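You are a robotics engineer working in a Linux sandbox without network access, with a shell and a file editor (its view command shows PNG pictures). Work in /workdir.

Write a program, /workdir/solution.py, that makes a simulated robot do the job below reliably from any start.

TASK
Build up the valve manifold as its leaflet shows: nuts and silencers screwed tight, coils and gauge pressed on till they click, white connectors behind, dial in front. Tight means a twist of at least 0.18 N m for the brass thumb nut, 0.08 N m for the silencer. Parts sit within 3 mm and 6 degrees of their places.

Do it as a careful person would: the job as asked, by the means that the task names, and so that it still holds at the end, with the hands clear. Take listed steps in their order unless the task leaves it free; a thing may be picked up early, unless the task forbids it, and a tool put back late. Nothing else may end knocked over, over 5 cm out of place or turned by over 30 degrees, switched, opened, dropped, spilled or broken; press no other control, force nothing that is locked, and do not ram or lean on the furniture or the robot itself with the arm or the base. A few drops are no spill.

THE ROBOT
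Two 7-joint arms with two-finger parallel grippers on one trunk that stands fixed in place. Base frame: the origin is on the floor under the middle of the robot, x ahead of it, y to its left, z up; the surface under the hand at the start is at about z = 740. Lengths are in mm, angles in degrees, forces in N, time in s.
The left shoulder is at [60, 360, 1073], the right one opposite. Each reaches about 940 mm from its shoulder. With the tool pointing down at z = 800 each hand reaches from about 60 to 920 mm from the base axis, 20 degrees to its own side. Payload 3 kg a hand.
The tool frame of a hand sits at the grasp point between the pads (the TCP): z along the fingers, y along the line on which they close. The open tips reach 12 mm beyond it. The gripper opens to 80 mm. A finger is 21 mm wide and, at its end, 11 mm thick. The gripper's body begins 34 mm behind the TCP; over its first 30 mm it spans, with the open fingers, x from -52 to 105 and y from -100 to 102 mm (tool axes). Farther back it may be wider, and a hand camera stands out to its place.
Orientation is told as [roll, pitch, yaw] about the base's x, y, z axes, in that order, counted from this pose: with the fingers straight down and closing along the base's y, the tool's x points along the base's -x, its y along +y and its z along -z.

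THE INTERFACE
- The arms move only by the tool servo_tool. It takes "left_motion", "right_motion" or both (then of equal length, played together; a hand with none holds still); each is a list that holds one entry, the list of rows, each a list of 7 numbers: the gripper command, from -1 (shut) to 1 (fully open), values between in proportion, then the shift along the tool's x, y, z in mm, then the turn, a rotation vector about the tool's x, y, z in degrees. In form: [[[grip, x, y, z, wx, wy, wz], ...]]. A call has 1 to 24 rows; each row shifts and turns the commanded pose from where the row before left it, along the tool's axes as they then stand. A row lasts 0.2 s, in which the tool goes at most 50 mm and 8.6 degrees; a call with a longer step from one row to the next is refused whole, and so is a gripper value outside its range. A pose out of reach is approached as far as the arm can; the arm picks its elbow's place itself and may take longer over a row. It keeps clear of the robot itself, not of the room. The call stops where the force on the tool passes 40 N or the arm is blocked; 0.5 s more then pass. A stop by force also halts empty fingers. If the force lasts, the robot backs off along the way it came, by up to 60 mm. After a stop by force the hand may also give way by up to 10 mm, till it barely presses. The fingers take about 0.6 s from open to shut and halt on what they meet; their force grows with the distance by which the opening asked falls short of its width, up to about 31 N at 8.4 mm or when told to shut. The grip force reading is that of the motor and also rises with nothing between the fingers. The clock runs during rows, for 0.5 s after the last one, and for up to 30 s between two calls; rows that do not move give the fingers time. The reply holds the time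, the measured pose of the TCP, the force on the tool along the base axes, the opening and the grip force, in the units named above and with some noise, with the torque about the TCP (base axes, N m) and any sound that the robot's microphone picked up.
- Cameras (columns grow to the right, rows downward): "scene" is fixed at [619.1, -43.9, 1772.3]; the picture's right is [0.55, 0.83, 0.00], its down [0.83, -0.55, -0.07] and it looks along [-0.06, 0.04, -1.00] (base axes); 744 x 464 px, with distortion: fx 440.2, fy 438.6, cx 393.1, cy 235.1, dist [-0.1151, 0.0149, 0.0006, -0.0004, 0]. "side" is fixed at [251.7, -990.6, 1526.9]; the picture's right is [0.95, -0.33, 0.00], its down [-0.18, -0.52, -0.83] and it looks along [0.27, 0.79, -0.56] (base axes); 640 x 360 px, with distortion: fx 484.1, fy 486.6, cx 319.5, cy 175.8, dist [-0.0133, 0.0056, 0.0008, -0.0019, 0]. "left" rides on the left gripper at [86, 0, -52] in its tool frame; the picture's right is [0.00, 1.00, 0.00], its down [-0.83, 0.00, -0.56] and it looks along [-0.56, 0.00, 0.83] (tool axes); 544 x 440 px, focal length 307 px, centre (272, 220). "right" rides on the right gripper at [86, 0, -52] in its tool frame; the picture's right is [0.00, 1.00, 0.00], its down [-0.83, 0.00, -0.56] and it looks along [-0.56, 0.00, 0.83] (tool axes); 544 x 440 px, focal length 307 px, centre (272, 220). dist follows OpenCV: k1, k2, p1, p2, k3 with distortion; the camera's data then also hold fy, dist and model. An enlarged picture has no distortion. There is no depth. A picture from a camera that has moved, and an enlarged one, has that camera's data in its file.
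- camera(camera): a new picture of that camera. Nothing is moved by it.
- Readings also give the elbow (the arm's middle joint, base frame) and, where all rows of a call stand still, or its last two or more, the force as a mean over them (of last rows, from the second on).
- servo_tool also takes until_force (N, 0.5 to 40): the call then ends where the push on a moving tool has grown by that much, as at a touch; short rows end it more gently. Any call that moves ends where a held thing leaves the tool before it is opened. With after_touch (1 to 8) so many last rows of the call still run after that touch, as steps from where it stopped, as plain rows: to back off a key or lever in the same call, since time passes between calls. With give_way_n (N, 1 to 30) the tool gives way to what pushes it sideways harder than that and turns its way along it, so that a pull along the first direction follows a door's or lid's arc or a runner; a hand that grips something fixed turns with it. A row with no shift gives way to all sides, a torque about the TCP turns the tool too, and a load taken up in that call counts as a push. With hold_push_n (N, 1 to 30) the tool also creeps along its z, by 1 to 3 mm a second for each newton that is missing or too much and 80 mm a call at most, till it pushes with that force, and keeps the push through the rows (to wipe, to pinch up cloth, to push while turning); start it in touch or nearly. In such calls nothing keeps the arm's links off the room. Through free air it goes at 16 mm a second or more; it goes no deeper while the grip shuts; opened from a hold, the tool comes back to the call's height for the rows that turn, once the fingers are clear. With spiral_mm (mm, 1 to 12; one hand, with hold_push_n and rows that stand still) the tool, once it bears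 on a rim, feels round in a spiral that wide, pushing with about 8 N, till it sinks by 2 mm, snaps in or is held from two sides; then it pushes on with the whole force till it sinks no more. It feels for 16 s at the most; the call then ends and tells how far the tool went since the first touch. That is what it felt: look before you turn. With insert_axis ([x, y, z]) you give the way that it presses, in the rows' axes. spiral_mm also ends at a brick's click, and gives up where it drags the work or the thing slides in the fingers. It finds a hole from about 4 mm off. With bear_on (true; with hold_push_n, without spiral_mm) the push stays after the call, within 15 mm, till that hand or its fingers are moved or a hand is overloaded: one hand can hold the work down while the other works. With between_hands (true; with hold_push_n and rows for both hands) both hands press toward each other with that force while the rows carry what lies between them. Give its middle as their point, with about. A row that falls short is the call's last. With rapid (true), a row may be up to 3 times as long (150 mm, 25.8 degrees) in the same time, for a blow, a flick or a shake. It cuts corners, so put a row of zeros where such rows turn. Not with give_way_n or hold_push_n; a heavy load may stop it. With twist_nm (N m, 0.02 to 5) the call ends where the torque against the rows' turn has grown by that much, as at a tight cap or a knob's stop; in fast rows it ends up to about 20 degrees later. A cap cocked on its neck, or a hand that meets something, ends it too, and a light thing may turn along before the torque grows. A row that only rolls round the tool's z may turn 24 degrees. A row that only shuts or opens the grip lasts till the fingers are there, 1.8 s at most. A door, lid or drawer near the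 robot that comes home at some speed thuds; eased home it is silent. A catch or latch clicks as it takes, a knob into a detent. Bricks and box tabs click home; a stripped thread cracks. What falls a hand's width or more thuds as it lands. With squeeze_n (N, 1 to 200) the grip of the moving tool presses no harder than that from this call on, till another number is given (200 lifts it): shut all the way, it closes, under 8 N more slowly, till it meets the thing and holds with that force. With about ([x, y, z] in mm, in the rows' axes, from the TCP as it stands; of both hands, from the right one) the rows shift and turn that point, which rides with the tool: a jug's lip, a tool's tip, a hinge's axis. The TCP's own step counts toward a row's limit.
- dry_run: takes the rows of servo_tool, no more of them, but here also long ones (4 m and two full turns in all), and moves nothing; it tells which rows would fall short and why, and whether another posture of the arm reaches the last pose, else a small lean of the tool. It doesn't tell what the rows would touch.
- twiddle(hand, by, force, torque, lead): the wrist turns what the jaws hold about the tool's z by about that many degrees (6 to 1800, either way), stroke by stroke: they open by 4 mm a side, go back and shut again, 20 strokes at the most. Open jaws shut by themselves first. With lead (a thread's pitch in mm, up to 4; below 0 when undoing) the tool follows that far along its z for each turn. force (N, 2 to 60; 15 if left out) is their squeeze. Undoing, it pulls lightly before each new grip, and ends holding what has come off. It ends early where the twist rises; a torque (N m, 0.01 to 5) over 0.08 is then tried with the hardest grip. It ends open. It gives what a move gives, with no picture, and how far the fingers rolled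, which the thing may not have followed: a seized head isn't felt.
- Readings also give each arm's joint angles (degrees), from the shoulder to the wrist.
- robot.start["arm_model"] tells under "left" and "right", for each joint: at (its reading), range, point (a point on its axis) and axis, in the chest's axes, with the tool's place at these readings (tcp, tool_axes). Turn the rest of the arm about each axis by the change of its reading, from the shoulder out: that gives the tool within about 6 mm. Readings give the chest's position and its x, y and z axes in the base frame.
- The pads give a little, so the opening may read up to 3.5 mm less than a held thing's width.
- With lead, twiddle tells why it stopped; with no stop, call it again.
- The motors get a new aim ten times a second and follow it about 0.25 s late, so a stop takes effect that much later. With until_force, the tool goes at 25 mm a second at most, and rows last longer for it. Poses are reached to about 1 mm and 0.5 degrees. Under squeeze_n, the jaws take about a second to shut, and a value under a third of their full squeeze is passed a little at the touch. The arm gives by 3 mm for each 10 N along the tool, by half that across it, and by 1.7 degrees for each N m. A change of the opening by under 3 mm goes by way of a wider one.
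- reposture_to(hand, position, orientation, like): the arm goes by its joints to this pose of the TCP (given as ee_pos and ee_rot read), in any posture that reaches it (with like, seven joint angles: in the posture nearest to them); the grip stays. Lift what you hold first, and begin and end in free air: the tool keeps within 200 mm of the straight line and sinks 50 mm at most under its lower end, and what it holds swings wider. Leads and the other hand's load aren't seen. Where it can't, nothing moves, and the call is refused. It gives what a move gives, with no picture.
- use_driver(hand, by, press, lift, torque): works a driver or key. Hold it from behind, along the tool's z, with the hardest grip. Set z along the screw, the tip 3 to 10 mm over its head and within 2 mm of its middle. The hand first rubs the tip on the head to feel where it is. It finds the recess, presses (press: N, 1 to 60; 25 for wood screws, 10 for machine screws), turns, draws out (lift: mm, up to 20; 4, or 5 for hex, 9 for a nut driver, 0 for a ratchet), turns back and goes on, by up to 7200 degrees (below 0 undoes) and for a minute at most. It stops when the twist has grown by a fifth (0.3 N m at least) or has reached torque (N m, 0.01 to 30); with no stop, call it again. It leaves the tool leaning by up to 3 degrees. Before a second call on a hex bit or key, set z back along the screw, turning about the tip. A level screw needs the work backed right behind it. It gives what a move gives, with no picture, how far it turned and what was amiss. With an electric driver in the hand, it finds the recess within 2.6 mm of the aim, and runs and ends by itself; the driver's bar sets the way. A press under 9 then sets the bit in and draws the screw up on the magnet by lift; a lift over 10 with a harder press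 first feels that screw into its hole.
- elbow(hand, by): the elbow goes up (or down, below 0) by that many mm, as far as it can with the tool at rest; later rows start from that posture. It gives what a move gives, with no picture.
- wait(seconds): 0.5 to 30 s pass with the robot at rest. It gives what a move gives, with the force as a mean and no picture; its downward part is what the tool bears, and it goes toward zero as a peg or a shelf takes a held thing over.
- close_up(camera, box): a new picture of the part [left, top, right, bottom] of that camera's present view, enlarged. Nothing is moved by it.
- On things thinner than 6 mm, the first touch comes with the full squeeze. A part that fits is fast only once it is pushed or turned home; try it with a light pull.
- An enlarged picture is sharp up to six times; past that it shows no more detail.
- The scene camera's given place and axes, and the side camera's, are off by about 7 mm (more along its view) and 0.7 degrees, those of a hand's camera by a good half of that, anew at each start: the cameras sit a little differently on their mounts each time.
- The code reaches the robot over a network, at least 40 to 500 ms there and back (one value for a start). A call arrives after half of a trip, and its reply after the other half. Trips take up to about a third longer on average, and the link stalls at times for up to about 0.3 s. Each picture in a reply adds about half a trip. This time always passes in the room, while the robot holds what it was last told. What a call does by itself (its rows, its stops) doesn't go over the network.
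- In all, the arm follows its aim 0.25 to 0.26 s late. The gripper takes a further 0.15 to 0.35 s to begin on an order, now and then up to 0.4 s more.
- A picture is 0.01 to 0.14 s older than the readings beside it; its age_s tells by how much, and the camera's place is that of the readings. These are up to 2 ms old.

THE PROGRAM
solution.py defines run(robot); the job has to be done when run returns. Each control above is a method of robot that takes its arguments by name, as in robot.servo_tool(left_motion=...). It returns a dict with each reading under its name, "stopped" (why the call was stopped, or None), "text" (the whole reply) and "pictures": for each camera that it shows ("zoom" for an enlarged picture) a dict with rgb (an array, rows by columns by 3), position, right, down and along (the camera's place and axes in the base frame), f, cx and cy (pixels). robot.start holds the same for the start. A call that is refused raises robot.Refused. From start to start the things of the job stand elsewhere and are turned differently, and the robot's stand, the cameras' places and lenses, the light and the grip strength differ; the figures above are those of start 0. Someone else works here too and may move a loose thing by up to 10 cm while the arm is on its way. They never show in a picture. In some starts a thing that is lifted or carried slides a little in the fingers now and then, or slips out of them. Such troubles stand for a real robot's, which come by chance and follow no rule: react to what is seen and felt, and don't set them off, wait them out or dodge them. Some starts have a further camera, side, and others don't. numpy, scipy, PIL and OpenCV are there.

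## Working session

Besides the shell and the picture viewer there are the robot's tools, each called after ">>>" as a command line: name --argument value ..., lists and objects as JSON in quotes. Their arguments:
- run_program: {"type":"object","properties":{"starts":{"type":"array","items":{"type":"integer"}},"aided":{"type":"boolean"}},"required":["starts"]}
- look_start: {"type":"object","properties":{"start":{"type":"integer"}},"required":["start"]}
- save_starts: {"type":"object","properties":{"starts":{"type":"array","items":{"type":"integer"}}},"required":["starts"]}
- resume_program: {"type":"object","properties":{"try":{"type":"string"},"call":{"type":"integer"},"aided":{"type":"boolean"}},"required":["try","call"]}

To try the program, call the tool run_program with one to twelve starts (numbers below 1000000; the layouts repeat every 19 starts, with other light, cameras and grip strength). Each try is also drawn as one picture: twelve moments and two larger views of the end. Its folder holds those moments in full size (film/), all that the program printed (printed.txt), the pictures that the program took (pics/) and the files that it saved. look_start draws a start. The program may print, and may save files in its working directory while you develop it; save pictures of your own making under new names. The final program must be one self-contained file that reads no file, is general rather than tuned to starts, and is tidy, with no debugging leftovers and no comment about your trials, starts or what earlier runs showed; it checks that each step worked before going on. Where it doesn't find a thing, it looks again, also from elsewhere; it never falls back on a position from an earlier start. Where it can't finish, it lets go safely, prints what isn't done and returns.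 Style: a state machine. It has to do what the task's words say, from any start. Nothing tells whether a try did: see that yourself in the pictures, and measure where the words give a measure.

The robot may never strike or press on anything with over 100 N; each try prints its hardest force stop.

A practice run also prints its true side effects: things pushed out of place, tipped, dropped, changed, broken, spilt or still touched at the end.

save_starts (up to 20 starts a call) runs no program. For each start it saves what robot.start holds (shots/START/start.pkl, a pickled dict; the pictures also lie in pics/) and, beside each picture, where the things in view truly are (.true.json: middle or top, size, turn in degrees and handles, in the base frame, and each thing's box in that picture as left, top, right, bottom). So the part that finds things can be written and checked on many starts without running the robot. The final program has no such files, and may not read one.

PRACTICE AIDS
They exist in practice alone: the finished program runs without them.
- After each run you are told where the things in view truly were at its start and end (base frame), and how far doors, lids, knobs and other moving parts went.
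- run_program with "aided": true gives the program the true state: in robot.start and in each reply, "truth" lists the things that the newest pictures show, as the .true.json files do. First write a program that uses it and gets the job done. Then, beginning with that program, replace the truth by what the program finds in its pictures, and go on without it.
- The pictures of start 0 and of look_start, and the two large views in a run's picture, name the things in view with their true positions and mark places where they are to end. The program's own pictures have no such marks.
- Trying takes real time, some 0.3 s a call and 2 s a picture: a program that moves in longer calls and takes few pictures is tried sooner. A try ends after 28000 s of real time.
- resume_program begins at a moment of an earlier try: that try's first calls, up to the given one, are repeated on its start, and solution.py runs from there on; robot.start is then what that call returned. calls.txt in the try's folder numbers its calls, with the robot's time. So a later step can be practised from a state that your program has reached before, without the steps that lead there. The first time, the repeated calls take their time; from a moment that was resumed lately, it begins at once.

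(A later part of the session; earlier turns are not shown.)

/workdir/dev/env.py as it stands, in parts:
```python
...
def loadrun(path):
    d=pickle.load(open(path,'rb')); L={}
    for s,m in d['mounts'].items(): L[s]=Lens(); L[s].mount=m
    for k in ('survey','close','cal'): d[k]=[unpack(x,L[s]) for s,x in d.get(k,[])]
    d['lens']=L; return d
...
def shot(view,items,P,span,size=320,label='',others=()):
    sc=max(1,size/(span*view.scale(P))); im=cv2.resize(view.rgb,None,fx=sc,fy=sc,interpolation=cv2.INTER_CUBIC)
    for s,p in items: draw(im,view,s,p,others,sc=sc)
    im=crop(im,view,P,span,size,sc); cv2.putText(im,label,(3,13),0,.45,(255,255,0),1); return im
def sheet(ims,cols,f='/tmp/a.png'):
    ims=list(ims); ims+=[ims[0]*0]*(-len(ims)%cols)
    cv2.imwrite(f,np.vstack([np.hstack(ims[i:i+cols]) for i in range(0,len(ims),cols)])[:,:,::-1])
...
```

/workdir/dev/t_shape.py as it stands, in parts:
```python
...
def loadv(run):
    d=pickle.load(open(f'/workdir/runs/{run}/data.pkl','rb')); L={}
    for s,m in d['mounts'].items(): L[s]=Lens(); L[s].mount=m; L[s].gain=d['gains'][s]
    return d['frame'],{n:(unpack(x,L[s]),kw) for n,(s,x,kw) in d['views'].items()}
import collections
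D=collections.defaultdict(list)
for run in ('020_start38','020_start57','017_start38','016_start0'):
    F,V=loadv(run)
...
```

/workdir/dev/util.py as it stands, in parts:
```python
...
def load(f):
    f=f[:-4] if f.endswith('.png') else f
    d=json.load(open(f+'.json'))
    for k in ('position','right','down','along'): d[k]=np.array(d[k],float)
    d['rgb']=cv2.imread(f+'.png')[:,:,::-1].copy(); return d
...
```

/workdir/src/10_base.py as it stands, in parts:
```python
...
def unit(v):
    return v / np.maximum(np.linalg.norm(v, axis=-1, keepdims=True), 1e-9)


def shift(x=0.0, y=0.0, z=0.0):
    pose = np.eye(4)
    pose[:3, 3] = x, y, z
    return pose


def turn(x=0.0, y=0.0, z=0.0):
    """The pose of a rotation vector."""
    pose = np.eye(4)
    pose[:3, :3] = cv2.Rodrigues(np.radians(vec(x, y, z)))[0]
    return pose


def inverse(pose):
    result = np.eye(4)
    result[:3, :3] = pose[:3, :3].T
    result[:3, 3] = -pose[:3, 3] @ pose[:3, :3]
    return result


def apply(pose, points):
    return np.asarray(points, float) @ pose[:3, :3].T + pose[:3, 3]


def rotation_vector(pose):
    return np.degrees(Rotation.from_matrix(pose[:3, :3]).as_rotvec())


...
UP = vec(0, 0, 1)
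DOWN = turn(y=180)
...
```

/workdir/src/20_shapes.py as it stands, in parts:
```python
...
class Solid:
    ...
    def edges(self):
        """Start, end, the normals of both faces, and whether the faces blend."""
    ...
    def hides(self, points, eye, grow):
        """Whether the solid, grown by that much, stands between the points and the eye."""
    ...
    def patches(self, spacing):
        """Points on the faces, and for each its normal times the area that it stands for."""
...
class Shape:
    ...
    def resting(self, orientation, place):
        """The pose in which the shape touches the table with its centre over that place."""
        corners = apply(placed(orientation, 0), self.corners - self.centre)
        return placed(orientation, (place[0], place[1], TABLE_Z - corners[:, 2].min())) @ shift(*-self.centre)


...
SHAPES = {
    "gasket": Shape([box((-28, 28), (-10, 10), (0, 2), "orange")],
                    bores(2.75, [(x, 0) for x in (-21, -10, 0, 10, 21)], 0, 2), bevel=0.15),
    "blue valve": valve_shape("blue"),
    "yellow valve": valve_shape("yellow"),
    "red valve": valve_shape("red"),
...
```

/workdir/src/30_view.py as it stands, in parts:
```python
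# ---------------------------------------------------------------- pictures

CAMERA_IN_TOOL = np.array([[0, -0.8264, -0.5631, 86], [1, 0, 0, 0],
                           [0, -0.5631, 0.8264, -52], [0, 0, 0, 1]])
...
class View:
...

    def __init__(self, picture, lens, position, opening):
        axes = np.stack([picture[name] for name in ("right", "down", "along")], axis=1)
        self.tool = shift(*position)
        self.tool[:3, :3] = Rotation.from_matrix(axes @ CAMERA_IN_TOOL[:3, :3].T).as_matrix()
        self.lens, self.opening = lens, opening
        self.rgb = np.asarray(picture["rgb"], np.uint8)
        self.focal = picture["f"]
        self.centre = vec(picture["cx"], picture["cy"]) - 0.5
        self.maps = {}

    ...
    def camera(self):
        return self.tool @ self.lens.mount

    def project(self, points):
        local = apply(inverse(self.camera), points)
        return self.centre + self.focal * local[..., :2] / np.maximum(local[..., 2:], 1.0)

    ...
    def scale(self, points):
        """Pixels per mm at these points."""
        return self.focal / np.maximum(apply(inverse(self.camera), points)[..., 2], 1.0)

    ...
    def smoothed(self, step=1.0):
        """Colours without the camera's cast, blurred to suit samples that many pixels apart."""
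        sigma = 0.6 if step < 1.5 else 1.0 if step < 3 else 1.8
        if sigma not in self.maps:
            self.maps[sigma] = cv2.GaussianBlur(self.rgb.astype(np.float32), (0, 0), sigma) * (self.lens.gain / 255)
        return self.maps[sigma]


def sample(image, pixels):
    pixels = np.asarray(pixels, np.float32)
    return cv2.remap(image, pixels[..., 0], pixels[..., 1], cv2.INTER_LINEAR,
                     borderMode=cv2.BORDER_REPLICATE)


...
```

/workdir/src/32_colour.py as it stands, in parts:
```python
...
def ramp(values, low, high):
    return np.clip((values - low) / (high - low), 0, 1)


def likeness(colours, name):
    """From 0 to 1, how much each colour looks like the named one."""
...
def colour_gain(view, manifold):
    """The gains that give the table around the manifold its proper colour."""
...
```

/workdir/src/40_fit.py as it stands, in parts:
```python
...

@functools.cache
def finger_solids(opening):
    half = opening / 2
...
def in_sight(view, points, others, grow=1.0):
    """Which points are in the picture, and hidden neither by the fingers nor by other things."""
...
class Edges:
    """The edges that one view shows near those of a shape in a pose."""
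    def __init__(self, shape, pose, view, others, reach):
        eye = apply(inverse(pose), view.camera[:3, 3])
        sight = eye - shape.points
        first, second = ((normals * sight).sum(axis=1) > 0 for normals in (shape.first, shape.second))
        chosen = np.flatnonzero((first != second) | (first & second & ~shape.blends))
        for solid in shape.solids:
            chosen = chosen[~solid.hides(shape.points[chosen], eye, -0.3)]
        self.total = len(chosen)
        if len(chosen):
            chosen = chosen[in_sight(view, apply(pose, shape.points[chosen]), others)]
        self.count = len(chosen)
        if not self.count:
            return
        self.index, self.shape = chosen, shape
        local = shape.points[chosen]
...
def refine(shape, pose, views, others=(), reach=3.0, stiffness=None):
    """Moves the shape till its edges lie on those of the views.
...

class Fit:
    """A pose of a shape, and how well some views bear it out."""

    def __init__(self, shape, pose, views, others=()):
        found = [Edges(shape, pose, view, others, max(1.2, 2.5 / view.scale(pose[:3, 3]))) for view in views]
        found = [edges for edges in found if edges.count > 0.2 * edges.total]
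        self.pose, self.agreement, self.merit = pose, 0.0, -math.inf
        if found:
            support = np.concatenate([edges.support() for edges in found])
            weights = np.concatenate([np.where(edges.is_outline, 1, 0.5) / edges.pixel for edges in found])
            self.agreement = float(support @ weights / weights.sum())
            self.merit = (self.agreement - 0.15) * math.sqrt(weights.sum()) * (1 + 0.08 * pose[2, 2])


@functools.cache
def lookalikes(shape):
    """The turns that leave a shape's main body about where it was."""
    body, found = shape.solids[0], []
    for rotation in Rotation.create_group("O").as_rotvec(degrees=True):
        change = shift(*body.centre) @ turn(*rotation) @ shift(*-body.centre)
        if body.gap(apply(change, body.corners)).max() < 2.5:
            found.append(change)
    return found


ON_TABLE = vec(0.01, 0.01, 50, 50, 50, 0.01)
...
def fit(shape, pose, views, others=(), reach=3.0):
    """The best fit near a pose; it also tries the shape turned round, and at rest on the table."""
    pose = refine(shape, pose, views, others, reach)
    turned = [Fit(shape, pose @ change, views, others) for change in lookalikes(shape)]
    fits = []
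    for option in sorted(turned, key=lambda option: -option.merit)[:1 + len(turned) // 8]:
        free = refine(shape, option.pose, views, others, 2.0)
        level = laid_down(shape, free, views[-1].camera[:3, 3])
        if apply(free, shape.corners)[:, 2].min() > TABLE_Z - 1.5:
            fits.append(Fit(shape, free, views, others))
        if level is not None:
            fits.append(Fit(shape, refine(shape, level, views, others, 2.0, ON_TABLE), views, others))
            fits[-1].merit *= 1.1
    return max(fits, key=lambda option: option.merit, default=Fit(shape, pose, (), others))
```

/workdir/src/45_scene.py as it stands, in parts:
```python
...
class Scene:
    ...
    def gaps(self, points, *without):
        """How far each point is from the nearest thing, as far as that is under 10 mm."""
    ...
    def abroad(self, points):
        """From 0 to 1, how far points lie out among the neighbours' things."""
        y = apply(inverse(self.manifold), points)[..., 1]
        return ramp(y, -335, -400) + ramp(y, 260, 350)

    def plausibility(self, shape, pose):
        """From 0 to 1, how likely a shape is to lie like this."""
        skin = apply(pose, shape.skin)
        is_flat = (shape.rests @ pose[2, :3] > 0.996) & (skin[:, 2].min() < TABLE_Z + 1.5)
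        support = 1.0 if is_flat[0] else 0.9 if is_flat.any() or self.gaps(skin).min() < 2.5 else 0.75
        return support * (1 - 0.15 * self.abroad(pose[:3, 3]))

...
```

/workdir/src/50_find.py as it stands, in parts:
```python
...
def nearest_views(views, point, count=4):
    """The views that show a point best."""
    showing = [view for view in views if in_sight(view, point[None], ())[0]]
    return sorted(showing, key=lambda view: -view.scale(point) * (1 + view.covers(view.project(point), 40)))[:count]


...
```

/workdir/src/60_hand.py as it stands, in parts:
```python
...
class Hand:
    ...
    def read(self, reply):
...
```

```bash
cd /workdir; python - <<'E'
p='/workdir/src/40_fit.py'; s=open(p).read()
a=s.index('class Fit:'); b=s.index('@functools.cache\ndef lookalikes')
s=s[:a]+'''class Fit:
    """A pose of a shape, and how well some views bear it out."""

    def __init__(self, shape, pose, views, others=()):
        self.shape, self.pose, self.views, self.others = shape, pose, views, others
        found = [Edges(shape, pose, view, others, max(1.2, 2.5 / view.scale(pose[:3, 3]))) for view in views]
        found = [edges for edges in found if edges.count > 0.2 * edges.total]
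        support = np.concatenate([[0]] + [edges.support() for edges in found])
        weights = np.concatenate([[1]] + [np.where(edges.is_outline, 1, 0.5) / edges.pixel for edges in found])
        self.agreement, self.weight = float(support @ weights / weights.sum()), weights.sum()

    @functools.cached_property
    def merit(self):
        """A measure for choosing between poses of one thing; it counts the colours of small features too."""
        total = (self.agreement - 0.12) * self.weight * (1 + 0.05 * self.pose[2, 2])
        for view, (colour, points, areas) in itertools.product(self.views, self.shape.patches[1:]):
            eye, placed_points = apply(inverse(self.pose), view.camera[:3, 3]), apply(self.pose, points)
            seen = in_sight(view, placed_points, self.others) & ~self.shape.solids[0].hides(points, eye, -0.3)
            like = likeness(sample(view.smoothed(), view.project(placed_points)[None]), colour)[0]
            total += 0.2 * view.scale(self.pose[:3, 3]) * (seen * np.maximum(areas @ unit(eye), 0)) @ (like - 0.4)
        return total


'''+s[b:]
s=s.replace("fits[-1].merit *= 1.1","fits[-1].merit *= 1.07")
open(p,'w').write(s)
p='/workdir/src/45_scene.py'; s=open(p).read()
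s=s.replace('''        support = 1.0 if is_flat[0] else 0.9 if is_flat.any() or self.gaps(skin).min() < 2.5 else 0.75
        return support * (1 - 0.15 * self.abroad(pose[:3, 3]))''','''        gap = self.gaps(skin).min()
        support = 1.0 if is_flat[0] else 0.9 if is_flat.any() or gap < 2.5 else 0.75
        return support * (1 - 0.15 * self.abroad(pose[:3, 3])) * (1 - 0.3 * ramp(gap, -1.5, -4))''')
open(p,'w').write(s)
E
cat > /tmp/f.sh <<'E'
cat /tmp/o1 /tmp/o2 | sed 's/  */ /g; s/np.float64//g; s/, /,/g' | awk '/^ \[/{printf "%s",$0; next} {print "  =>" $0}' | grep -E "$1" | cut -c1-300
E
(python dev/t_find.py 1 7 11 > /tmp/o1 2>&1 & python dev/t_find.py 5 14 > /tmp/o2 2>&1; wait); sh /tmp/f.sh '<<<|MISS|leaf|Err|line|yaw -?[0-9]{2} |tilt [0-9]{2,} 0'
```

```text
  =>1 leaflet 220.0 3.0
 [] [((0.38),604,-264,753,178),((0.74),604,-264,747,1),((0.74),604,-264,747,1),((0.74),604,-264,747,1)] [((0.37),604,-264,753,178),((0.38),604,-264,753,178),((0.36),604,-264,753,178),((0.74),604,-264,747,1),((0.74),604,-264,747,1),((0.74),604,-264,747,3)]  => nut [-1.4 -0.1 5.9] yaw 106 tilt 178 0 7
  =>7 leaflet 232.0 3.1
 [] [((0.37),607,-373,754,175),((0.73),608,-373,748,3),((0.72),608,-373,748,3),((0.72),608,-373,748,3)] [((0.37),607,-373,754,175),((0.37),607,-373,754,176),((0.36),607,-373,754,175),((0.73),608,-373,748,3),((0.72),608,-373,748,3),((0.72),608,-373,748,4)]  => nut [-1.6 0.1 6.7] yaw -35 tilt 175 0 8.
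 [((0.0),609,-375,746,23),((0.0),609,-375,745,23),((0.0),609,-375,745,23),((0.48),609,-374,746,24),((0.47),609,-375,746,23),((0.47),609,-375,746,24)]  =>MISSING nut
 [((0.28),780,-196,773,1),((0.29),779,-196,773,1),((0.29),780,-197,773,1),((0.28),780,-196,773,1),((0.26),785,-196,773,14),((0.26),785,-195,774,17)]  => silenc [-0.6 0.5 -0.2] yaw 30 tilt 1 0 16.7 s 
  =>11 leaflet 234.0 3.5
 [] [((0.31),618,-188,754,176),((0.6),618,-189,748,2),((0.59),618,-189,748,2),((0.43),696,231,747,3)] [((0.31),618,-188,754,176),((0.31),618,-188,754,176),((0.31),618,-189,754,176),((0.6),618,-189,748,2),((0.59),618,-189,748,2),((0.59),618,-189,748,2)]  => nut [-0.2 -0.5 6.7] yaw 141 tilt 176 0 8.4 
 [((0.28),696,231,752,176),((0.28),696,231,752,175),((0.28),696,231,752,175),((0.44),696,231,747,3),((0.43),696,231,747,3),((0.43),696,231,747,3)]  =>MISSING nut
 [((0.27),843,30,773,2),((0.27),843,30,773,1),((0.25),843,-22,773,1)] [((0.27),843,30,773,2),((0.27),843,30,773,1),((0.25),843,-22,773,1)] [((0.27),843,30,773,2),((0.27),843,30,773,2),((0.26),843,-22,773,1),((0.27),843,30,773,1),((0.27),843,30,773,2),((0.26),843,-22,773,1)]  => silenc [-0.5 0.3 0.3]
 [((0.26),843,-22,773,1),((0.26),855,34,773,34),((0.26),843,-22,773,1),((0.26),843,-22,773,1),((0.25),861,34,773,47),((0.25),843,-22,773,1)]  => silenc [11.6 3.7 0.3] yaw -42 tilt 34 0 15.1 s <<<
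  =>5 leaflet 236.0 3.2
 [] [((0.42),651,-319,753,176),((0.7),651,-319,748,3),((0.7),651,-318,748,3),((0.7),651,-319,748,3)] [((0.42),651,-319,753,176),((0.42),651,-319,754,176),((0.42),651,-319,753,177),((0.7),651,-319,748,3),((0.7),651,-319,748,2),((0.7),651,-318,748,3)]  => nut [-0.1 -0.8 5.5] yaw 118 tilt 177 3 11.0 s 
 [((0.34),626,116,753,178),((0.34),626,116,753,178),((0.34),626,116,753,179),((0.69),626,116,748,1),((0.69),626,116,748,1),((0.69),626,116,748,1)]  => nut [-0.9 0.3 5.9] yaw -159 tilt 179 0 12.6 s <<<
 [((0.45),714,-294,753,90),((0.54),714,-295,752,1),((0.54),714,-295,752,1),((0.2),499,-390,752,2)]  => coil [0.3 0.1 1.4] yaw 0 tilt 90 0 6.4 s 
 [((0.28),780,-85,779,1),((0.28),780,-85,779,1)] [((0.28),780,-85,779,1),((0.28),780,-85,779,1)] [((0.28),780,-85,779,1),((0.19),801,-88,780,21),((0.28),780,-85,779,1),((0.18),801,-88,780,24)]  =>MISSING gauge
 [((0.0),820,-232,751,55),((0.0),820,-231,753,44),((0.21),775,-79,785,33),((0.34),820,-232,751,54),((0.33),819,-231,753,45),((0.28),776,-83,782,26)]  =>MISSING silencer
  =>14 leaflet 234.0 3.0
 [] [((0.32),743,110,753,178),((0.66),743,110,747,1),((0.65),743,110,747,1),((0.59),649,-266,748,3)] [((0.32),743,110,753,178),((0.33),743,110,753,178),((0.33),743,110,753,179),((0.66),743,110,747,1),((0.65),743,110,747,1),((0.65),743,110,747,1)]  => nut [-0.6 -0. 5.8] yaw 123 tilt 178 0 10.1 s <<<
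 [((0.36),649,-266,753,175),((0.36),649,-266,753,175),((0.36),649,-266,753,175),((0.61),649,-266,748,2),((0.59),649,-266,748,3),((0.59),649,-266,748,3)]  => nut [-0.2 -0.2 5.1] yaw -123 tilt 175 4 11.1 s <<<
 [((0.4),743,-152,753,178),((0.0),725,-236,752,0),((0.44),550,-348,760,164),((0.49),744,-153,752,1),((0.45),717,-240,753,4),((0.4),549,-343,756,90)]  => coil [-174.5 -112. 8.3] yaw -123 tilt 164 0 20.9 s <<<
 [((0.3),829,-35,780,0),((0.3),829,-35,780,0)] [((0.3),829,-35,780,0),((0.3),829,-35,780,0)] [((0.3),829,-35,780,0),((0.17),829,-28,782,56),((0.17),820,-34,783,60),((0.3),829,-35,780,0),((0.19),835,-44,781,54),((0.19),822,-34,782,55)]  =>MISSING gauge
 [((0.27),829,-95,774,0),((0.26),829,-95,774,0),((0.24),829,-147,774,0)] [((0.27),829,-95,774,0),((0.26),829,-95,774,0),((0.24),829,-147,774,0)] [((0.29),821,-31,787,40),((0.27),829,-95,774,0),((0.27),828,-147,774,0),((0.27),824,-32,783,40),((0.26),829,-95,774,0),((0.24),829,-147,774,0)]  => silenc 
```

```bash
cd /workdir; python - <<'E'
p='/workdir/src/40_fit.py'; s=open(p).read()
s=s.replace('''        for view, (colour, points, areas) in itertools.product(self.views, self.shape.patches[1:]):
''','''        features = [patch for patch in self.shape.patches if patch[0] != self.shape.colour]
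        for view, (colour, points, areas) in itertools.product(self.views, features):
''')
open(p,'w').write(s)
p='/workdir/src/45_scene.py'; s=open(p).read()
s=s.replace('''        return support * (1 - 0.15 * self.abroad(pose[:3, 3])) * (1 - 0.3 * ramp(gap, -1.5, -4))''','''        clash = ramp(gap, -1.5, -4) if pose[2, 2] < 0.99 else 0
        return support * (1 - 0.15 * self.abroad(pose[:3, 3])) * (1 - 0.3 * clash)''')
open(p,'w').write(s)
E
cat > /tmp/t.py <<'E'
exec(open('/workdir/dev/env.py').read())
d=loadrun(f'/workdir/runs/008_start5/data.pkl'); F=d['frame']; V=d['survey']
for L in d['lens'].values(): L.gain=colour_gain([v for v in V if v.lens is L][0],F)
s=SHAPES['coil']; P=s.resting(turn(z=196),(714,-294.5)); V=nearest_views(V,P[:3,3]); P=refine(s,P,V,stiffness=ON_TABLE)
R=sorted([Fit(s,P@c,V) for c in lookalikes(s)],key=lambda f:-f.merit)
for f in R[:8]:
    g=Fit(s,refine(s,f.pose,V,(),2),V); print(rotation_vector(inverse(P)@f.pose).round(),round(f.agreement,2),round(f.weight),round(f.merit),'|',round(g.agreement,2),round(g.weight),round(g.merit),apply(g.pose,s.corners)[:,2].min().round(1))
sheet([shot(v,[(s,p)],P[:3,3]+UP*12,50,300)[::-1,::-1] for p in (P,fit(s,P,V).pose) for v in V],4)
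E
python /tmp/t.py
```

```text
[-90.   0.   0.] 0.51 131 118 | 0.59 132 132 742.2
[180.   0.  -0.] 0.58 79 104 | 0.59 79 107 739.9
[0. 0. 0.] 0.54 78 98 | 0.54 79 99 740.3
[90. -0.  0.] 0.16 39 67 | 0.31 39 54 738.2
[-0. 90. -0.] 0.39 99 26 | 0.5 99 38 734.1
[ 69.  69. -69.] 0.42 82 25 | 0.54 80 33 732.5
[-69.  69.  69.] 0.28 94 15 | 0.58 94 43 730.3
[ -0.  -0. 180.] 0.43 105 10 | 0.54 105 4 739.4
```

View /tmp/a.png

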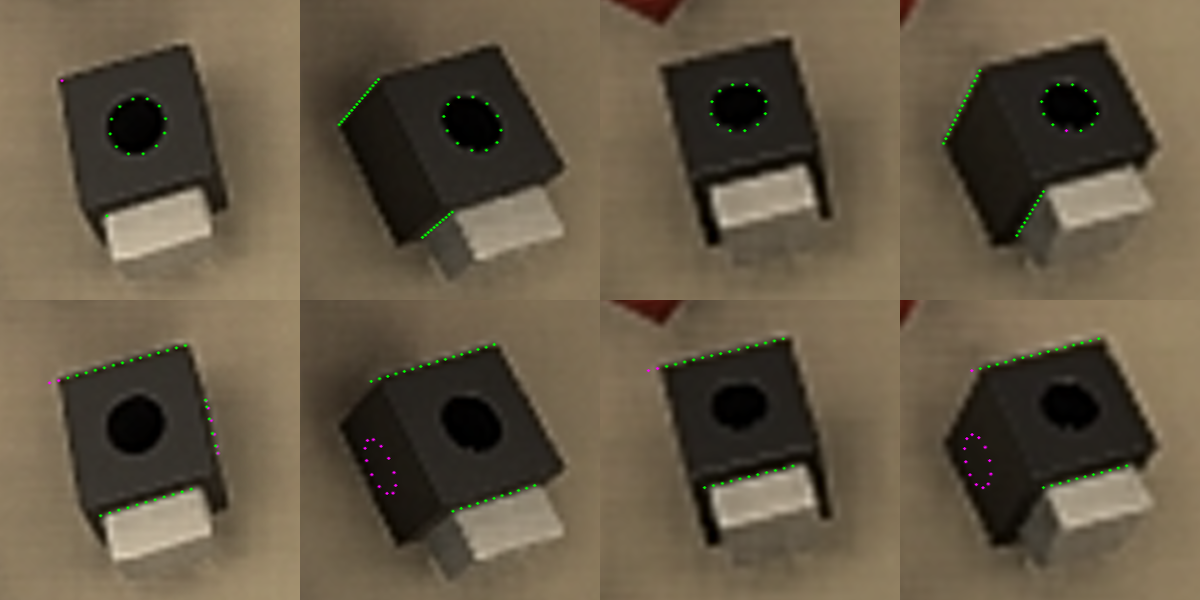

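```bash
cd /workdir; sed -i 's/chosen = chosen\[~solid.hides(shape.points\[chosen\], eye, -0.3)\]/chosen = chosen[~solid.hides(shape.points[chosen], eye, -0.5)]/' src/40_fit.py
(python dev/t_find.py 1 7 11 > /tmp/o1 2>&1 & python dev/t_find.py 5 14 > /tmp/o2 2>&1; wait); sh /tmp/f.sh '<<<|MISS|leaf|Err|line|(coil|va|v|yellow|block|gasket|bar) \[.*yaw -?[0-9]{2} |tilt [0-9]{2,} 0'; grep -E '^   (coil|sil|gauge|yel|nut)' /tmp/o2 | head -12;  grep -B1 -E '^   (coil|sil|gauge|yel)' /tmp/o1 | grep '^  *\[' | sed 's/np.float64//g' | cut -c1-50 | head -20
```

```text
  =>1 leaflet 220.0 2.5
 [] [] [((0.33),773,-132,761,29),((0.31),769,-139,771,48),((0.25),774,-143,766,50),((0.3),773,-131,762,22),((0.28),768,-139,770,45),((0.28),772,-139,770,56)]  => silenc [-2.8 2.3 3. ] yaw -105 tilt 29 44 11.7 s <<<
  =>7 leaflet 232.0 3.0
  =>11 leaflet 234.0 2.6
  =>5 leaflet 236.0 2.9
  =>14 leaflet 234.0 3.1
   yellow [ 0.3 -0.2 -0. ] yaw 0 tilt 0 0 2.7 s 
   nut [-0.  -0.8 -0.5] yaw -64 tilt 0 3 2.6 s 
   nut [-0.8  0.4  0.5] yaw -159 tilt 0 0 3.0 s 
   coil [-0.3 -0.1  0. ] yaw 0 tilt 0 0 3.8 s 
   coil [-0.2 -0.8  0. ] yaw 1 tilt 0 0 4.8 s 
   coil [ 0.7 -0.8  0. ] yaw 0 tilt 0 0 6.8 s 
   gauge [ 0.2  4.7 -6. ] yaw 2 tilt 1 None 10.0 s 
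   silenc [ 0.1 -0.3 -0.2] yaw 0 tilt 0 0 1.4 s 
   silenc [ 0.9  0.1 -0.9] yaw 90 tilt 90 90 4.3 s 
   yellow [-0.9 -0.1 -0. ] yaw 0 tilt 0 0 2.8 s 
   nut [-0.7 -0.   0.5] yaw -79 tilt 0 0 2.4 s 
   nut [-0.2 -0.2 -0.5] yaw 150 tilt 0 4 2.9 s 
      [((0.47), 773, -210, 761, 0), ((0.48), 774, 
      [((0.68), 673, -199, 752, 0), ((0.69), 673, 
      [((0.68), 655, -260, 752, 0), ((0.68), 655, 
      [((0.67), 702, -146, 752, 0), ((0.67), 702, 
      [((0.44), 780, 15, 780, 1), ((0.44), 780, 15
      [((0.43), 780, -44, 773, 1), ((0.41), 780, -
      [((0.33), 773, -132, 761, 29), ((0.31), 769,
      [((0.41), 764, -305, 761, 0), ((0.41), 764, 
      [((0.71), 697, -305, 752, 0), ((0.71), 698, 
      [((0.67), 686, -361, 752, 0), ((0.67), 686, 
      [((0.65), 688, -215, 752, 0), ((0.66), 688, 
      [((0.44), 780, -85, 780, 1), ((0.44), 780, -
      [((0.41), 780, -144, 773, 2), ((0.4), 780, -
      [((0.39), 780, -197, 773, 1), ((0.39), 780, 
      [((0.39), 817, -141, 761, 0), ((0.39), 817, 
      [((0.61), 845, -97, 752, 0), ((0.64), 845, -
      [((0.63), 771, -97, 752, 0), ((0.63), 771, -
      [((0.56), 718, -117, 752, 0), ((0.56), 718, 
      [((0.43), 842, 90, 780, 1), ((0.43), 842, 90
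      [((0.38), 843, 30, 773, 2), ((0.38), 843, 30
```

```bash
cd /workdir; cat > /tmp/t.py <<'E'
import sys; sys.argv=['a','x']
src=open('/workdir/dev/t_shape.py').read(); exec(src[:src.index("import collections")])
for i in (0,3,8,13,17):
    s=pickle.load(open(f'/workdir/shots/{i}/start.pkl','rb'))
    for side in ('left','right'):
        p=s['pictures'][side]; T=shift(*s[side+'_ee_pos']); T[:3,:3]=Rotation.from_euler('xyz',s[side+'_ee_rot'],degrees=True).as_matrix()@DOWN[:3,:3]
        C=shift(*p['position']); C[:3,:3]=np.stack([p[n] for n in('right','down','along')],1); E=inverse(CAMERA_IN_TOOL)@inverse(T)@C
        print(i,side,E[:3,3],rotation_vector(E),p['f'],p['cx'],p['cy'],p['position'],end=' | ')
    print()
print(p.keys(),[k for k in s.keys()])
for run in ('020_start38','020_start57'):
    F,V=loadv(run); s=SHAPES['silencer']; T=F@shift(12,-170,0)
    for n,(v,kw) in V.items():
        if re.match(r'15sile_(s\d|placed)',n) if (re:=__import__('re')) else 0:
            r=max((Fit(s,refine(s,shift(z=z)@T,[v],reach=2.5,stiffness=[3,3,.001,3,3,3]),[v]) for z in (0,3,6)),key=lambda f:f.agreement); print(n,(inverse(T)@r.pose)[:3,3],round(r.agreement,2))
        if n=='15sile_above': print(n,[ (inverse(T)@refine(s,shift(z=z)@T,[v],reach=2.5,stiffness=[.01,3,.01,3,3,3]))[:3,3] for z in (13,15)])
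E
python /tmp/t.py; grep -h 'sile insert\|sile fit' runs/020_start*/log.txt
```

```text
0 left [ 0.1   0.11 -0.17] [ 0.    0.05 -0.05] 306.9 272.0 220.0 [ 498.1  263.1 1076.4] | 0 right [ 0.8   0.06 -0.8 ] [ 0.01  0.06 -0.05] 306.9 272.0 220.0 [ 450.2 -182.  1147.5] | 
3 left [-0.1   0.03 -0.22] [0.05 0.01 0.05] 306.9 272.0 220.0 [ 392.   255.4 1070.6] | 3 right [ 0.8   0.45 -0.3 ] [ 0.03 -0.    0.05] 306.9 272.0 220.0 [ 500.8 -188.9 1116.9] | 
8 left [ 0.   -0.03 -0.14] [ 0.01  0.03 -0.03] 306.9 272.0 220.0 [ 424.5  231.8 1101. ] | 8 right [ 0.5  -0.66 -0.45] [ 0.    0.01 -0.02] 306.9 272.0 220.0 [ 546.4 -202.1 1090.1] | 
13 left [-0.4  -0.38 -0.5 ] [ 0.04  0.01 -0.  ] 306.9 272.0 220.0 [ 534.5  224.3 1158.7] | 13 right [-0.4   0.03 -0.22] [ 0.04  0.01 -0.01] 306.9 272.0 220.0 [ 380.  -252.2 1112.9] | 
17 left [-0.1  -0.08 -0.42] [0.11 0.02 0.  ] 306.9 272.0 220.0 [ 557.5  270.  1145.6] | 17 right [ 0.7   0.28 -0.41] [ 0.11  0.03 -0.01] 306.9 272.0 220.0 [ 449.4 -234.5 1108.4] | 
dict_keys(['position', 'right', 'down', 'along', 'f', 'cx', 'cy', 'age_s', 'rgb']) ['stopped', 'text', 't', 'left_ee_pos', 'left_ee_rot', 'left_ft_force', 'left_wrist_torque', 'left_gripper_width', 'left_gripper_force', 'left_joint angles', 'left_elbow', 'right_ee_pos', 'right_ee_rot', 'right_ft_force', 'right_wrist_torque', 'right_gripper_width', 'right_gripper_force', 'right_joint angles', 'right_elbow', 'chest position', 'chest axes', 'pictures', 'arm_model']
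15sile_above [array([-0.4 , -0.09, 10.02]), array([-2.66,  0.03, 16.35])]
15sile_s0 [-0.04  0.13  2.69] 0.23
15sile_s1 [ 0.05 -0.14  1.48] 0.21
15sile_s2 [0.04 0.01 0.04] 0.21
15sile_s3 [0.06 0.01 0.9 ] 0.22
15sile_placed0 [-0.09 -0.07  0.38] 0.26
15sile_placed1 [-0.23  0.04  0.29] 0.27
15sile_above [array([-1.16,  0.09,  9.97]), array([-1.69,  0.03, 14.52])]
15sile_s0 [-0.06  0.21  2.33] 0.24
15sile_s1 [-0.05  0.12  2.11] 0.21
15sile_s2 [ 0.09 -0.07  1.05] 0.2
15sile_s3 [-0.04  0.07  0.24] 0.21
15sile_placed0 [-0.07  0.35 -0.49] 0.21
15sile_placed1 [-0.15  0.02  0.49] 0.24
15sile fit d [-0.6   0.95  1.4 ] r[0. 0. 0.] (0.2286099398744801, 1.0)
15sile insert True [-0.47  0.13  6.49] r[ 0.1 -0.  -0.1] [-0.5 -1.   0.5] []
15sile fit d [0.13 0.99 1.01] r[0. 0. 0.] (0.25679805554743196, 1.0)
15sile insert True [0.28 0.14 6.16] r[-0.   -0.   -0.33] [0.7 1.5 0.3] []
```

```bash
cd /workdir && wc -l src/*.py dev/*.py && cat src/10_base.py src/20_shapes.py
```

```text
    95 src/10_base.py
   187 src/20_shapes.py
    85 src/30_view.py
    35 src/32_colour.py
    80 src/35_calib.py
   179 src/40_fit.py
    77 src/45_scene.py
   158 src/50_find.py
   124 src/60_hand.py
   192 src/65_plan.py
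    34 dev/ba.py
    41 dev/ba2.py
    58 dev/base0.py
    19 dev/e1.py
    32 dev/e2.py
    40 dev/e3.py
    28 dev/e4.py
    43 dev/e5.py
    16 dev/e6.py
    32 dev/env.py
    10 dev/fake.py
    69 dev/m0.py
    26 dev/m1.py
    36 dev/m2.py
    12 dev/m3.py
    61 dev/m4.py
    10 dev/m5.py
    89 dev/m6.py
    18 dev/meas1.py
    19 dev/meas2.py
    15 dev/mont.py
    14 dev/rect.py
    12 dev/showv.py
    18 dev/t_cal.py
    12 dev/t_dim.py
    18 dev/t_find.py
    44 dev/t_shape.py
    19 dev/util.py
  2057 total
"""Builds up the valve manifold as its leaflet shows.

Lengths are in mm, angles in degrees, forces in N. A pose is a 4 x 4 matrix in the
base frame unless its name says otherwise.
"""
import functools
import itertools
import math

import cv2
import numpy as np
from scipy.optimize import least_squares
from scipy.spatial.transform import Rotation


class Trouble(Exception):
    """A step did not go as planned."""


# ---------------------------------------------------------------- poses

def vec(*values):
    return np.array(values, float)


def unit(v):
    return v / np.maximum(np.linalg.norm(v, axis=-1, keepdims=True), 1e-9)


def shift(x=0.0, y=0.0, z=0.0):
    pose = np.eye(4)
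    pose[:3, 3] = x, y, z
    return pose


def turn(x=0.0, y=0.0, z=0.0):
    """The pose of a rotation vector."""
    pose = np.eye(4)
    pose[:3, :3] = cv2.Rodrigues(np.radians(vec(x, y, z)))[0]
    return pose


def inverse(pose):
    result = np.eye(4)
    result[:3, :3] = pose[:3, :3].T
    result[:3, 3] = -pose[:3, 3] @ pose[:3, :3]
    return result


def apply(pose, points):
    return np.asarray(points, float) @ pose[:3, :3].T + pose[:3, 3]


def rotation_vector(pose):
    return np.degrees(Rotation.from_matrix(pose[:3, :3]).as_rotvec())


def placed(pose, position):
    """The same orientation at another position."""
    result = pose.copy()
    result[:3, 3] = position
    return result


def swing(start, end):
    """The shortest rotation vector that takes one direction into another."""
    axis = np.cross(start, end)
    return unit(axis) * math.degrees(math.atan2(np.linalg.norm(axis), np.dot(start, end)))


def angle_between(a, b):
    return math.degrees(math.acos(np.clip(unit(a) @ unit(b), -1, 1)))


def heading(direction):
    return math.degrees(math.atan2(direction[1], direction[0]))


def distance(a, b):
    return float(np.linalg.norm(a[:3, 3] - b[:3, 3]))


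def twist(a, b):
    return float(np.linalg.norm(rotation_vector(inverse(a) @ b)))


UP = vec(0, 0, 1)
DOWN = turn(y=180)


def tool_down(yaw=0.0, pitch=0.0):
    """A hand pointing down; a positive pitch makes its camera look down more steeply."""
    return turn(z=yaw) @ turn(y=pitch) @ DOWN


# ---------------------------------------------------------------- shapes

class Solid:
    """A convex prism: an outline drawn up from one height to another in its own frame."""

    def __init__(self, outline, low, high, colour, frame=None):
        frame = np.eye(4) if frame is None else frame
        outline = np.array(outline, float)
        sides = np.roll(outline, -1, axis=0) - outline
        walls = unit(np.stack([sides[:, 1], -sides[:, 0], np.zeros(len(sides))], axis=1))
        self.colour, self.is_round = colour, len(outline) > 8
        self.bottom, self.top = (apply(frame, np.c_[outline, np.full(len(outline), z)]) for z in (low, high))
        self.corners = np.concatenate([self.bottom, self.top])
        self.normals = np.concatenate([walls, [-UP, UP]]) @ frame[:3, :3].T
        self.offsets = (self.corners @ self.normals.T).max(axis=0)
        self.centre = self.corners.mean(axis=0)
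        self.radius = np.linalg.norm(self.corners - self.centre, axis=1).max()

    def edges(self):
        """Start, end, the normals of both faces, and whether the faces blend."""
        count = len(self.bottom)
        for k in range(count):
            following = (k + 1) % count
            yield self.bottom[k], self.bottom[following], self.normals[k], self.normals[-2], False
            yield self.top[k], self.top[following], self.normals[k], self.normals[-1], False
            yield self.bottom[k], self.top[k], self.normals[k], self.normals[k - 1], self.is_round

    def gap(self, points):
        """Roughly the distance of points from the solid, negative inside it."""
        return (points @ self.normals.T - self.offsets).max(axis=-1)

    def hides(self, points, eye, grow):
        """Whether the solid, grown by that much, stands between the points and the eye."""
        ahead = points @ self.normals.T - self.offsets - grow
        rate = (eye - points) @ self.normals.T
        crossing = -ahead / np.where(abs(rate) < 1e-9, 1e-9, rate)
        enter = np.where(rate < 0, crossing, 0).max(axis=1)
        leave = np.where(rate >= 0, crossing, 1).min(axis=1)
        return np.maximum(enter, 0) < np.minimum(leave, 1)

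    def skin(self, spacing):
        """Points that cover the solid's surface."""
        def between(a, b):
            count = math.ceil(np.linalg.norm(b - a, axis=-1).max() / spacing) + 1
            return np.linspace(a, b, count).reshape(-1, 3)

        rings = [np.concatenate([between(a, b) for a, b in zip(ring, np.roll(ring, -1, axis=0))])
                 for ring in (self.bottom, self.top)]
        points = np.concatenate([between(*rings)] + [between(ring, ring * 0 + ring.mean(0)) for ring in rings])
        cells = np.round(points / (0.75 * spacing)).astype(int)
        return np.concatenate([points[np.unique(cells, axis=0, return_index=True)[1]], self.corners])

    def patches(self, spacing):
        """Points on the faces, and for each its normal times the area that it stands for."""
        stride = max(1, len(self.bottom) // 8)
        low, high = self.bottom[::stride], self.top[::stride]
        quads = [(low[k - 1], low[k], high[k], high[k - 1]) for k in range(len(low))]
        for ring in (low[::-1], high):
            middle = ring.mean(axis=0)
            quads += [ring] if len(ring) == 4 else [(middle, ring[k - 1], ring[k], middle) for k in range(len(ring))]
        points, areas = [], []
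        for a, b, c, d in quads:
            counts = [max(1, round(np.linalg.norm(side) / spacing)) for side in (b - a, c - b)]
            for u, v in itertools.product(*((np.arange(count) + 0.5) / count for count in counts)):
                along, across = (1 - v) * (b - a) + v * (c - d), (1 - u) * (d - a) + u * (c - b)
                points.append(a + u * (b - a) + v * across)
                areas.append(np.cross(along, across) / np.prod(counts))
        return np.array(points), np.array(areas)


def box(xs, ys, zs, colour=None):
    return Solid([(xs[0], ys[0]), (xs[1], ys[0]), (xs[1], ys[1]), (xs[0], ys[1])], *zs, colour)


def rod(radius, zs, colour=None, frame=None, sides=24):
    angles = (np.arange(sides) + 0.5) * 2 * math.pi / sides
    return Solid(radius * np.c_[np.cos(angles), np.sin(angles)], *zs, colour, frame)


class Shape:
    """Solids with round marks on their faces, and points along their edges and on their faces.

    rests are the shape's own directions that can point up when it lies on the table;
    blanks are solids within which its faces have no certain colour.
    """

    def __init__(self, solids, rings=(), rests=((0, 0, 1),), blanks=(), spacing=2.0, bevel=0.35, roughness=0.35):
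        self.solids, self.rests, self.roughness = solids, unit(np.array(rests, float)), roughness
        self.colour = solids[0].colour
        self.least_agreement = 0.22 if self.colour in ("steel", "white") else 0.3
        self.corners = np.concatenate([solid.corners for solid in solids])
        self.centre = (self.corners.min(axis=0) + self.corners.max(axis=0)) / 2
        self.radius = np.linalg.norm(self.corners - self.centre, axis=1).max()
        self.main_axis = 2 if solids[0].is_round else int(np.ptp(self.corners, axis=0).argmax())
        self.skin = np.concatenate([solid.skin(1.5 * spacing) for solid in solids])
        marks = []
        for solid in solids:
            for start, end, first, second, blends in solid.edges():
                count = max(1, round(np.linalg.norm(end - start) / spacing))
                outward = unit(first + second)
                for share in (np.arange(count) + 0.5) / count:
                    point = start + share * (end - start) - (0 if blends else bevel) * outward
                    marks.append((point, unit(end - start), first, second, outward, blends, False, solid.colour))
        for frame, radius in rings:
            for angle in np.arange(0, 360, 30 if radius < 10 else 10):
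                rim = frame @ turn(z=angle) @ shift(radius)
                marks.append((rim[:3, 3], rim[:3, 1], rim[:3, 2], rim[:3, 2], -rim[:3, 0], False, True, self.colour))
        (self.points, self.tangents, self.first, self.second,
         self.outward, self.blends, self.is_ring, self.colours) = map(np.array, zip(*marks))
        self.patches, patch = [], max(4.5, math.sqrt(np.linalg.norm(solids[0].patches(100)[1], axis=1).sum() / 110))
        for solid in solids:
            points, areas = solid.patches(patch)
            bare = self.gap(points + 0.3 * unit(areas)) > 0
            for frame, radius in rings:
                local = apply(inverse(frame), points)
                bare &= (abs(local[:, 2]) > 0.1) | (np.hypot(local[:, 0], local[:, 1]) > radius)
            for blank in blanks:
                bare &= blank.gap(points) > 0
            if bare.any():
                self.patches.append((solid.colour, points[bare], areas[bare]))

    def gap(self, points):
        return np.min([solid.gap(points) for solid in self.solids], axis=0)

    def resting(self, orientation, place):
        """The pose in which the shape touches the table with its centre over that place."""
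        corners = apply(placed(orientation, 0), self.corners - self.centre)
        return placed(orientation, (place[0], place[1], TABLE_Z - corners[:, 2].min())) @ shift(*-self.centre)


def bores(radius, places, low, high):
    """Both mouths of upright holes through a part."""
    return [(frame, radius) for x, y in places for frame in (shift(x, y, high), shift(x, y, low) @ DOWN)]


def valve_shape(colour):
    return Shape([box((-28, 28), (-10, 10), (0, 24), colour), rod(4, (24, 42), "steel", shift(ARMATURE_X), 12),
                  box((-28.35, -23), (-10.35, 10.35), (8.2, 23.7), "black")],
                 rests=[(0, 0, 1), (0, 1, 0), (0, -1, 0), (1, 0, 0), (-1, 0, 0), (0.45, 0, -1)],
                 blanks=[box((-18, 18), (-11, 11), (8, 23)), rod(8, (23, 43), frame=shift(ARMATURE_X))])


TABLE_Z = 740.0
MANIFOLD_HEIGHT = 32.0
ARMATURE_X = 14.0
STUD_X, STUD_Y = -16.0, 86.0
STATIONS = (54.0, 18.0, -18.0, -54.0)
PORTS = np.array([(x, y, 0) for y in STATIONS for x in (-10, 0, 10)], float)
PINS = np.array([(x, y, 0) for y in STATIONS for x in (-21, 21)], float)
SOCKETS = np.array([(8, 127, 0), (12, -124, 0), (12, -170, 0)], float)

RACK_HOLES = np.array([(0, 60, 0), (0, 0, 0), (0, -52, 0)], float)

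MANIFOLD = Shape(
    [box((-32, 32), (-192, 147), (-26, 0), "steel"), box((-36, 36), (-210, 165), (-32, -26), "black")]
    + [rod(3, (0, 45), "steel", shift(STUD_X, y), 8) for y in (-STUD_Y, STUD_Y)]
    + [rod(2, (0, 9), "steel", shift(*pin), 6) for pin in PINS]
    + [rod(6, (32, 46), "steel", shift(0, y, -15) @ turn(y=-90), 8) for y in STATIONS + (127,)], spacing=3)
RACK = Shape(
    [box((-20, 20), (-70, 80), (-17, 0), "steel"), box((-34, 34), (-70, 280), (-20, -17), "steel")]
    + [box((-24, 24), (y - 5, y + 5), (-17, -11), "steel") for y in (115, 165, 215, 265)], spacing=4)
LEAFLET = Shape([box((0, 60), (-275, 240), (0, 340), "white")], spacing=30)
LEAFLET_LEAN = 18.0

SHAPES = {
    "gasket": Shape([box((-28, 28), (-10, 10), (0, 2), "orange")],
                    bores(2.75, [(x, 0) for x in (-21, -10, 0, 10, 21)], 0, 2), bevel=0.15),
    "blue valve": valve_shape("blue"),
    "yellow valve": valve_shape("yellow"),
    "red valve": valve_shape("red"),
    "block": Shape([box((-28, 28), (-10, 10), (0, 24), "green")], [(shift(x) @ DOWN, 2.75) for x in (-21, 21)],
                   rests=[(0, 0, 1), (0, 1, 0), (1, 0, 0), (0, 0, -1)]),
    "bar": Shape([box((-9, 9), (-97, 97), (0, 8), "steel")], bores(3.75, [(0, -STUD_Y), (0, STUD_Y)], 0, 8),
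                 rests=[(0, 0, 1), (1, 0, 0)], spacing=3.5),
    "nut": Shape([rod(13, (5.3, 15), "brass"), rod(8, (0, 5.3), "brass", sides=12)], bores(3.4, [(0, 0)], 0, 15),
                 rests=[(0, 0, 1), (0, 0, -1), (1, 0, 0)], bevel=0.2, roughness=0.45),
    "coil": Shape([box((-11, 11), (-11, 11), (0, 24), "black"), box((11, 18.7), (-8, 8), (4, 20), "white")],
                  bores(4.5, [(0, 0)], 0, 24), rests=[(0, 0, 1), (0, 1, 0), (1, 0, 0), (-1, 0, 0)],
                  spacing=1.5, bevel=0.45),
    "silencer": Shape([rod(10.9, (6, 34), "white"), rod(8.4, (0, 6), "brass", sides=12),
                       rod(4.7, (-8, 0), "brass", sides=12)], rests=[(1, 0, 0), (0, 0, -1)], roughness=0.7),
    "gauge": Shape([rod(20, (-10, 10), "black", shift(z=30.3) @ turn(y=90), 32),
                    box((-7, 7), (-7, 7), (0, 11), "brass"), rod(4, (-12, 0), "steel", sides=12)],
                   [(shift(-10, 0, 30.3) @ turn(y=-90), 18.1)],
                   rests=[(1, 0, 0), (-1, 0, 0), (0, 1, 0.38), (0, -1, 0.38)]),
}
```

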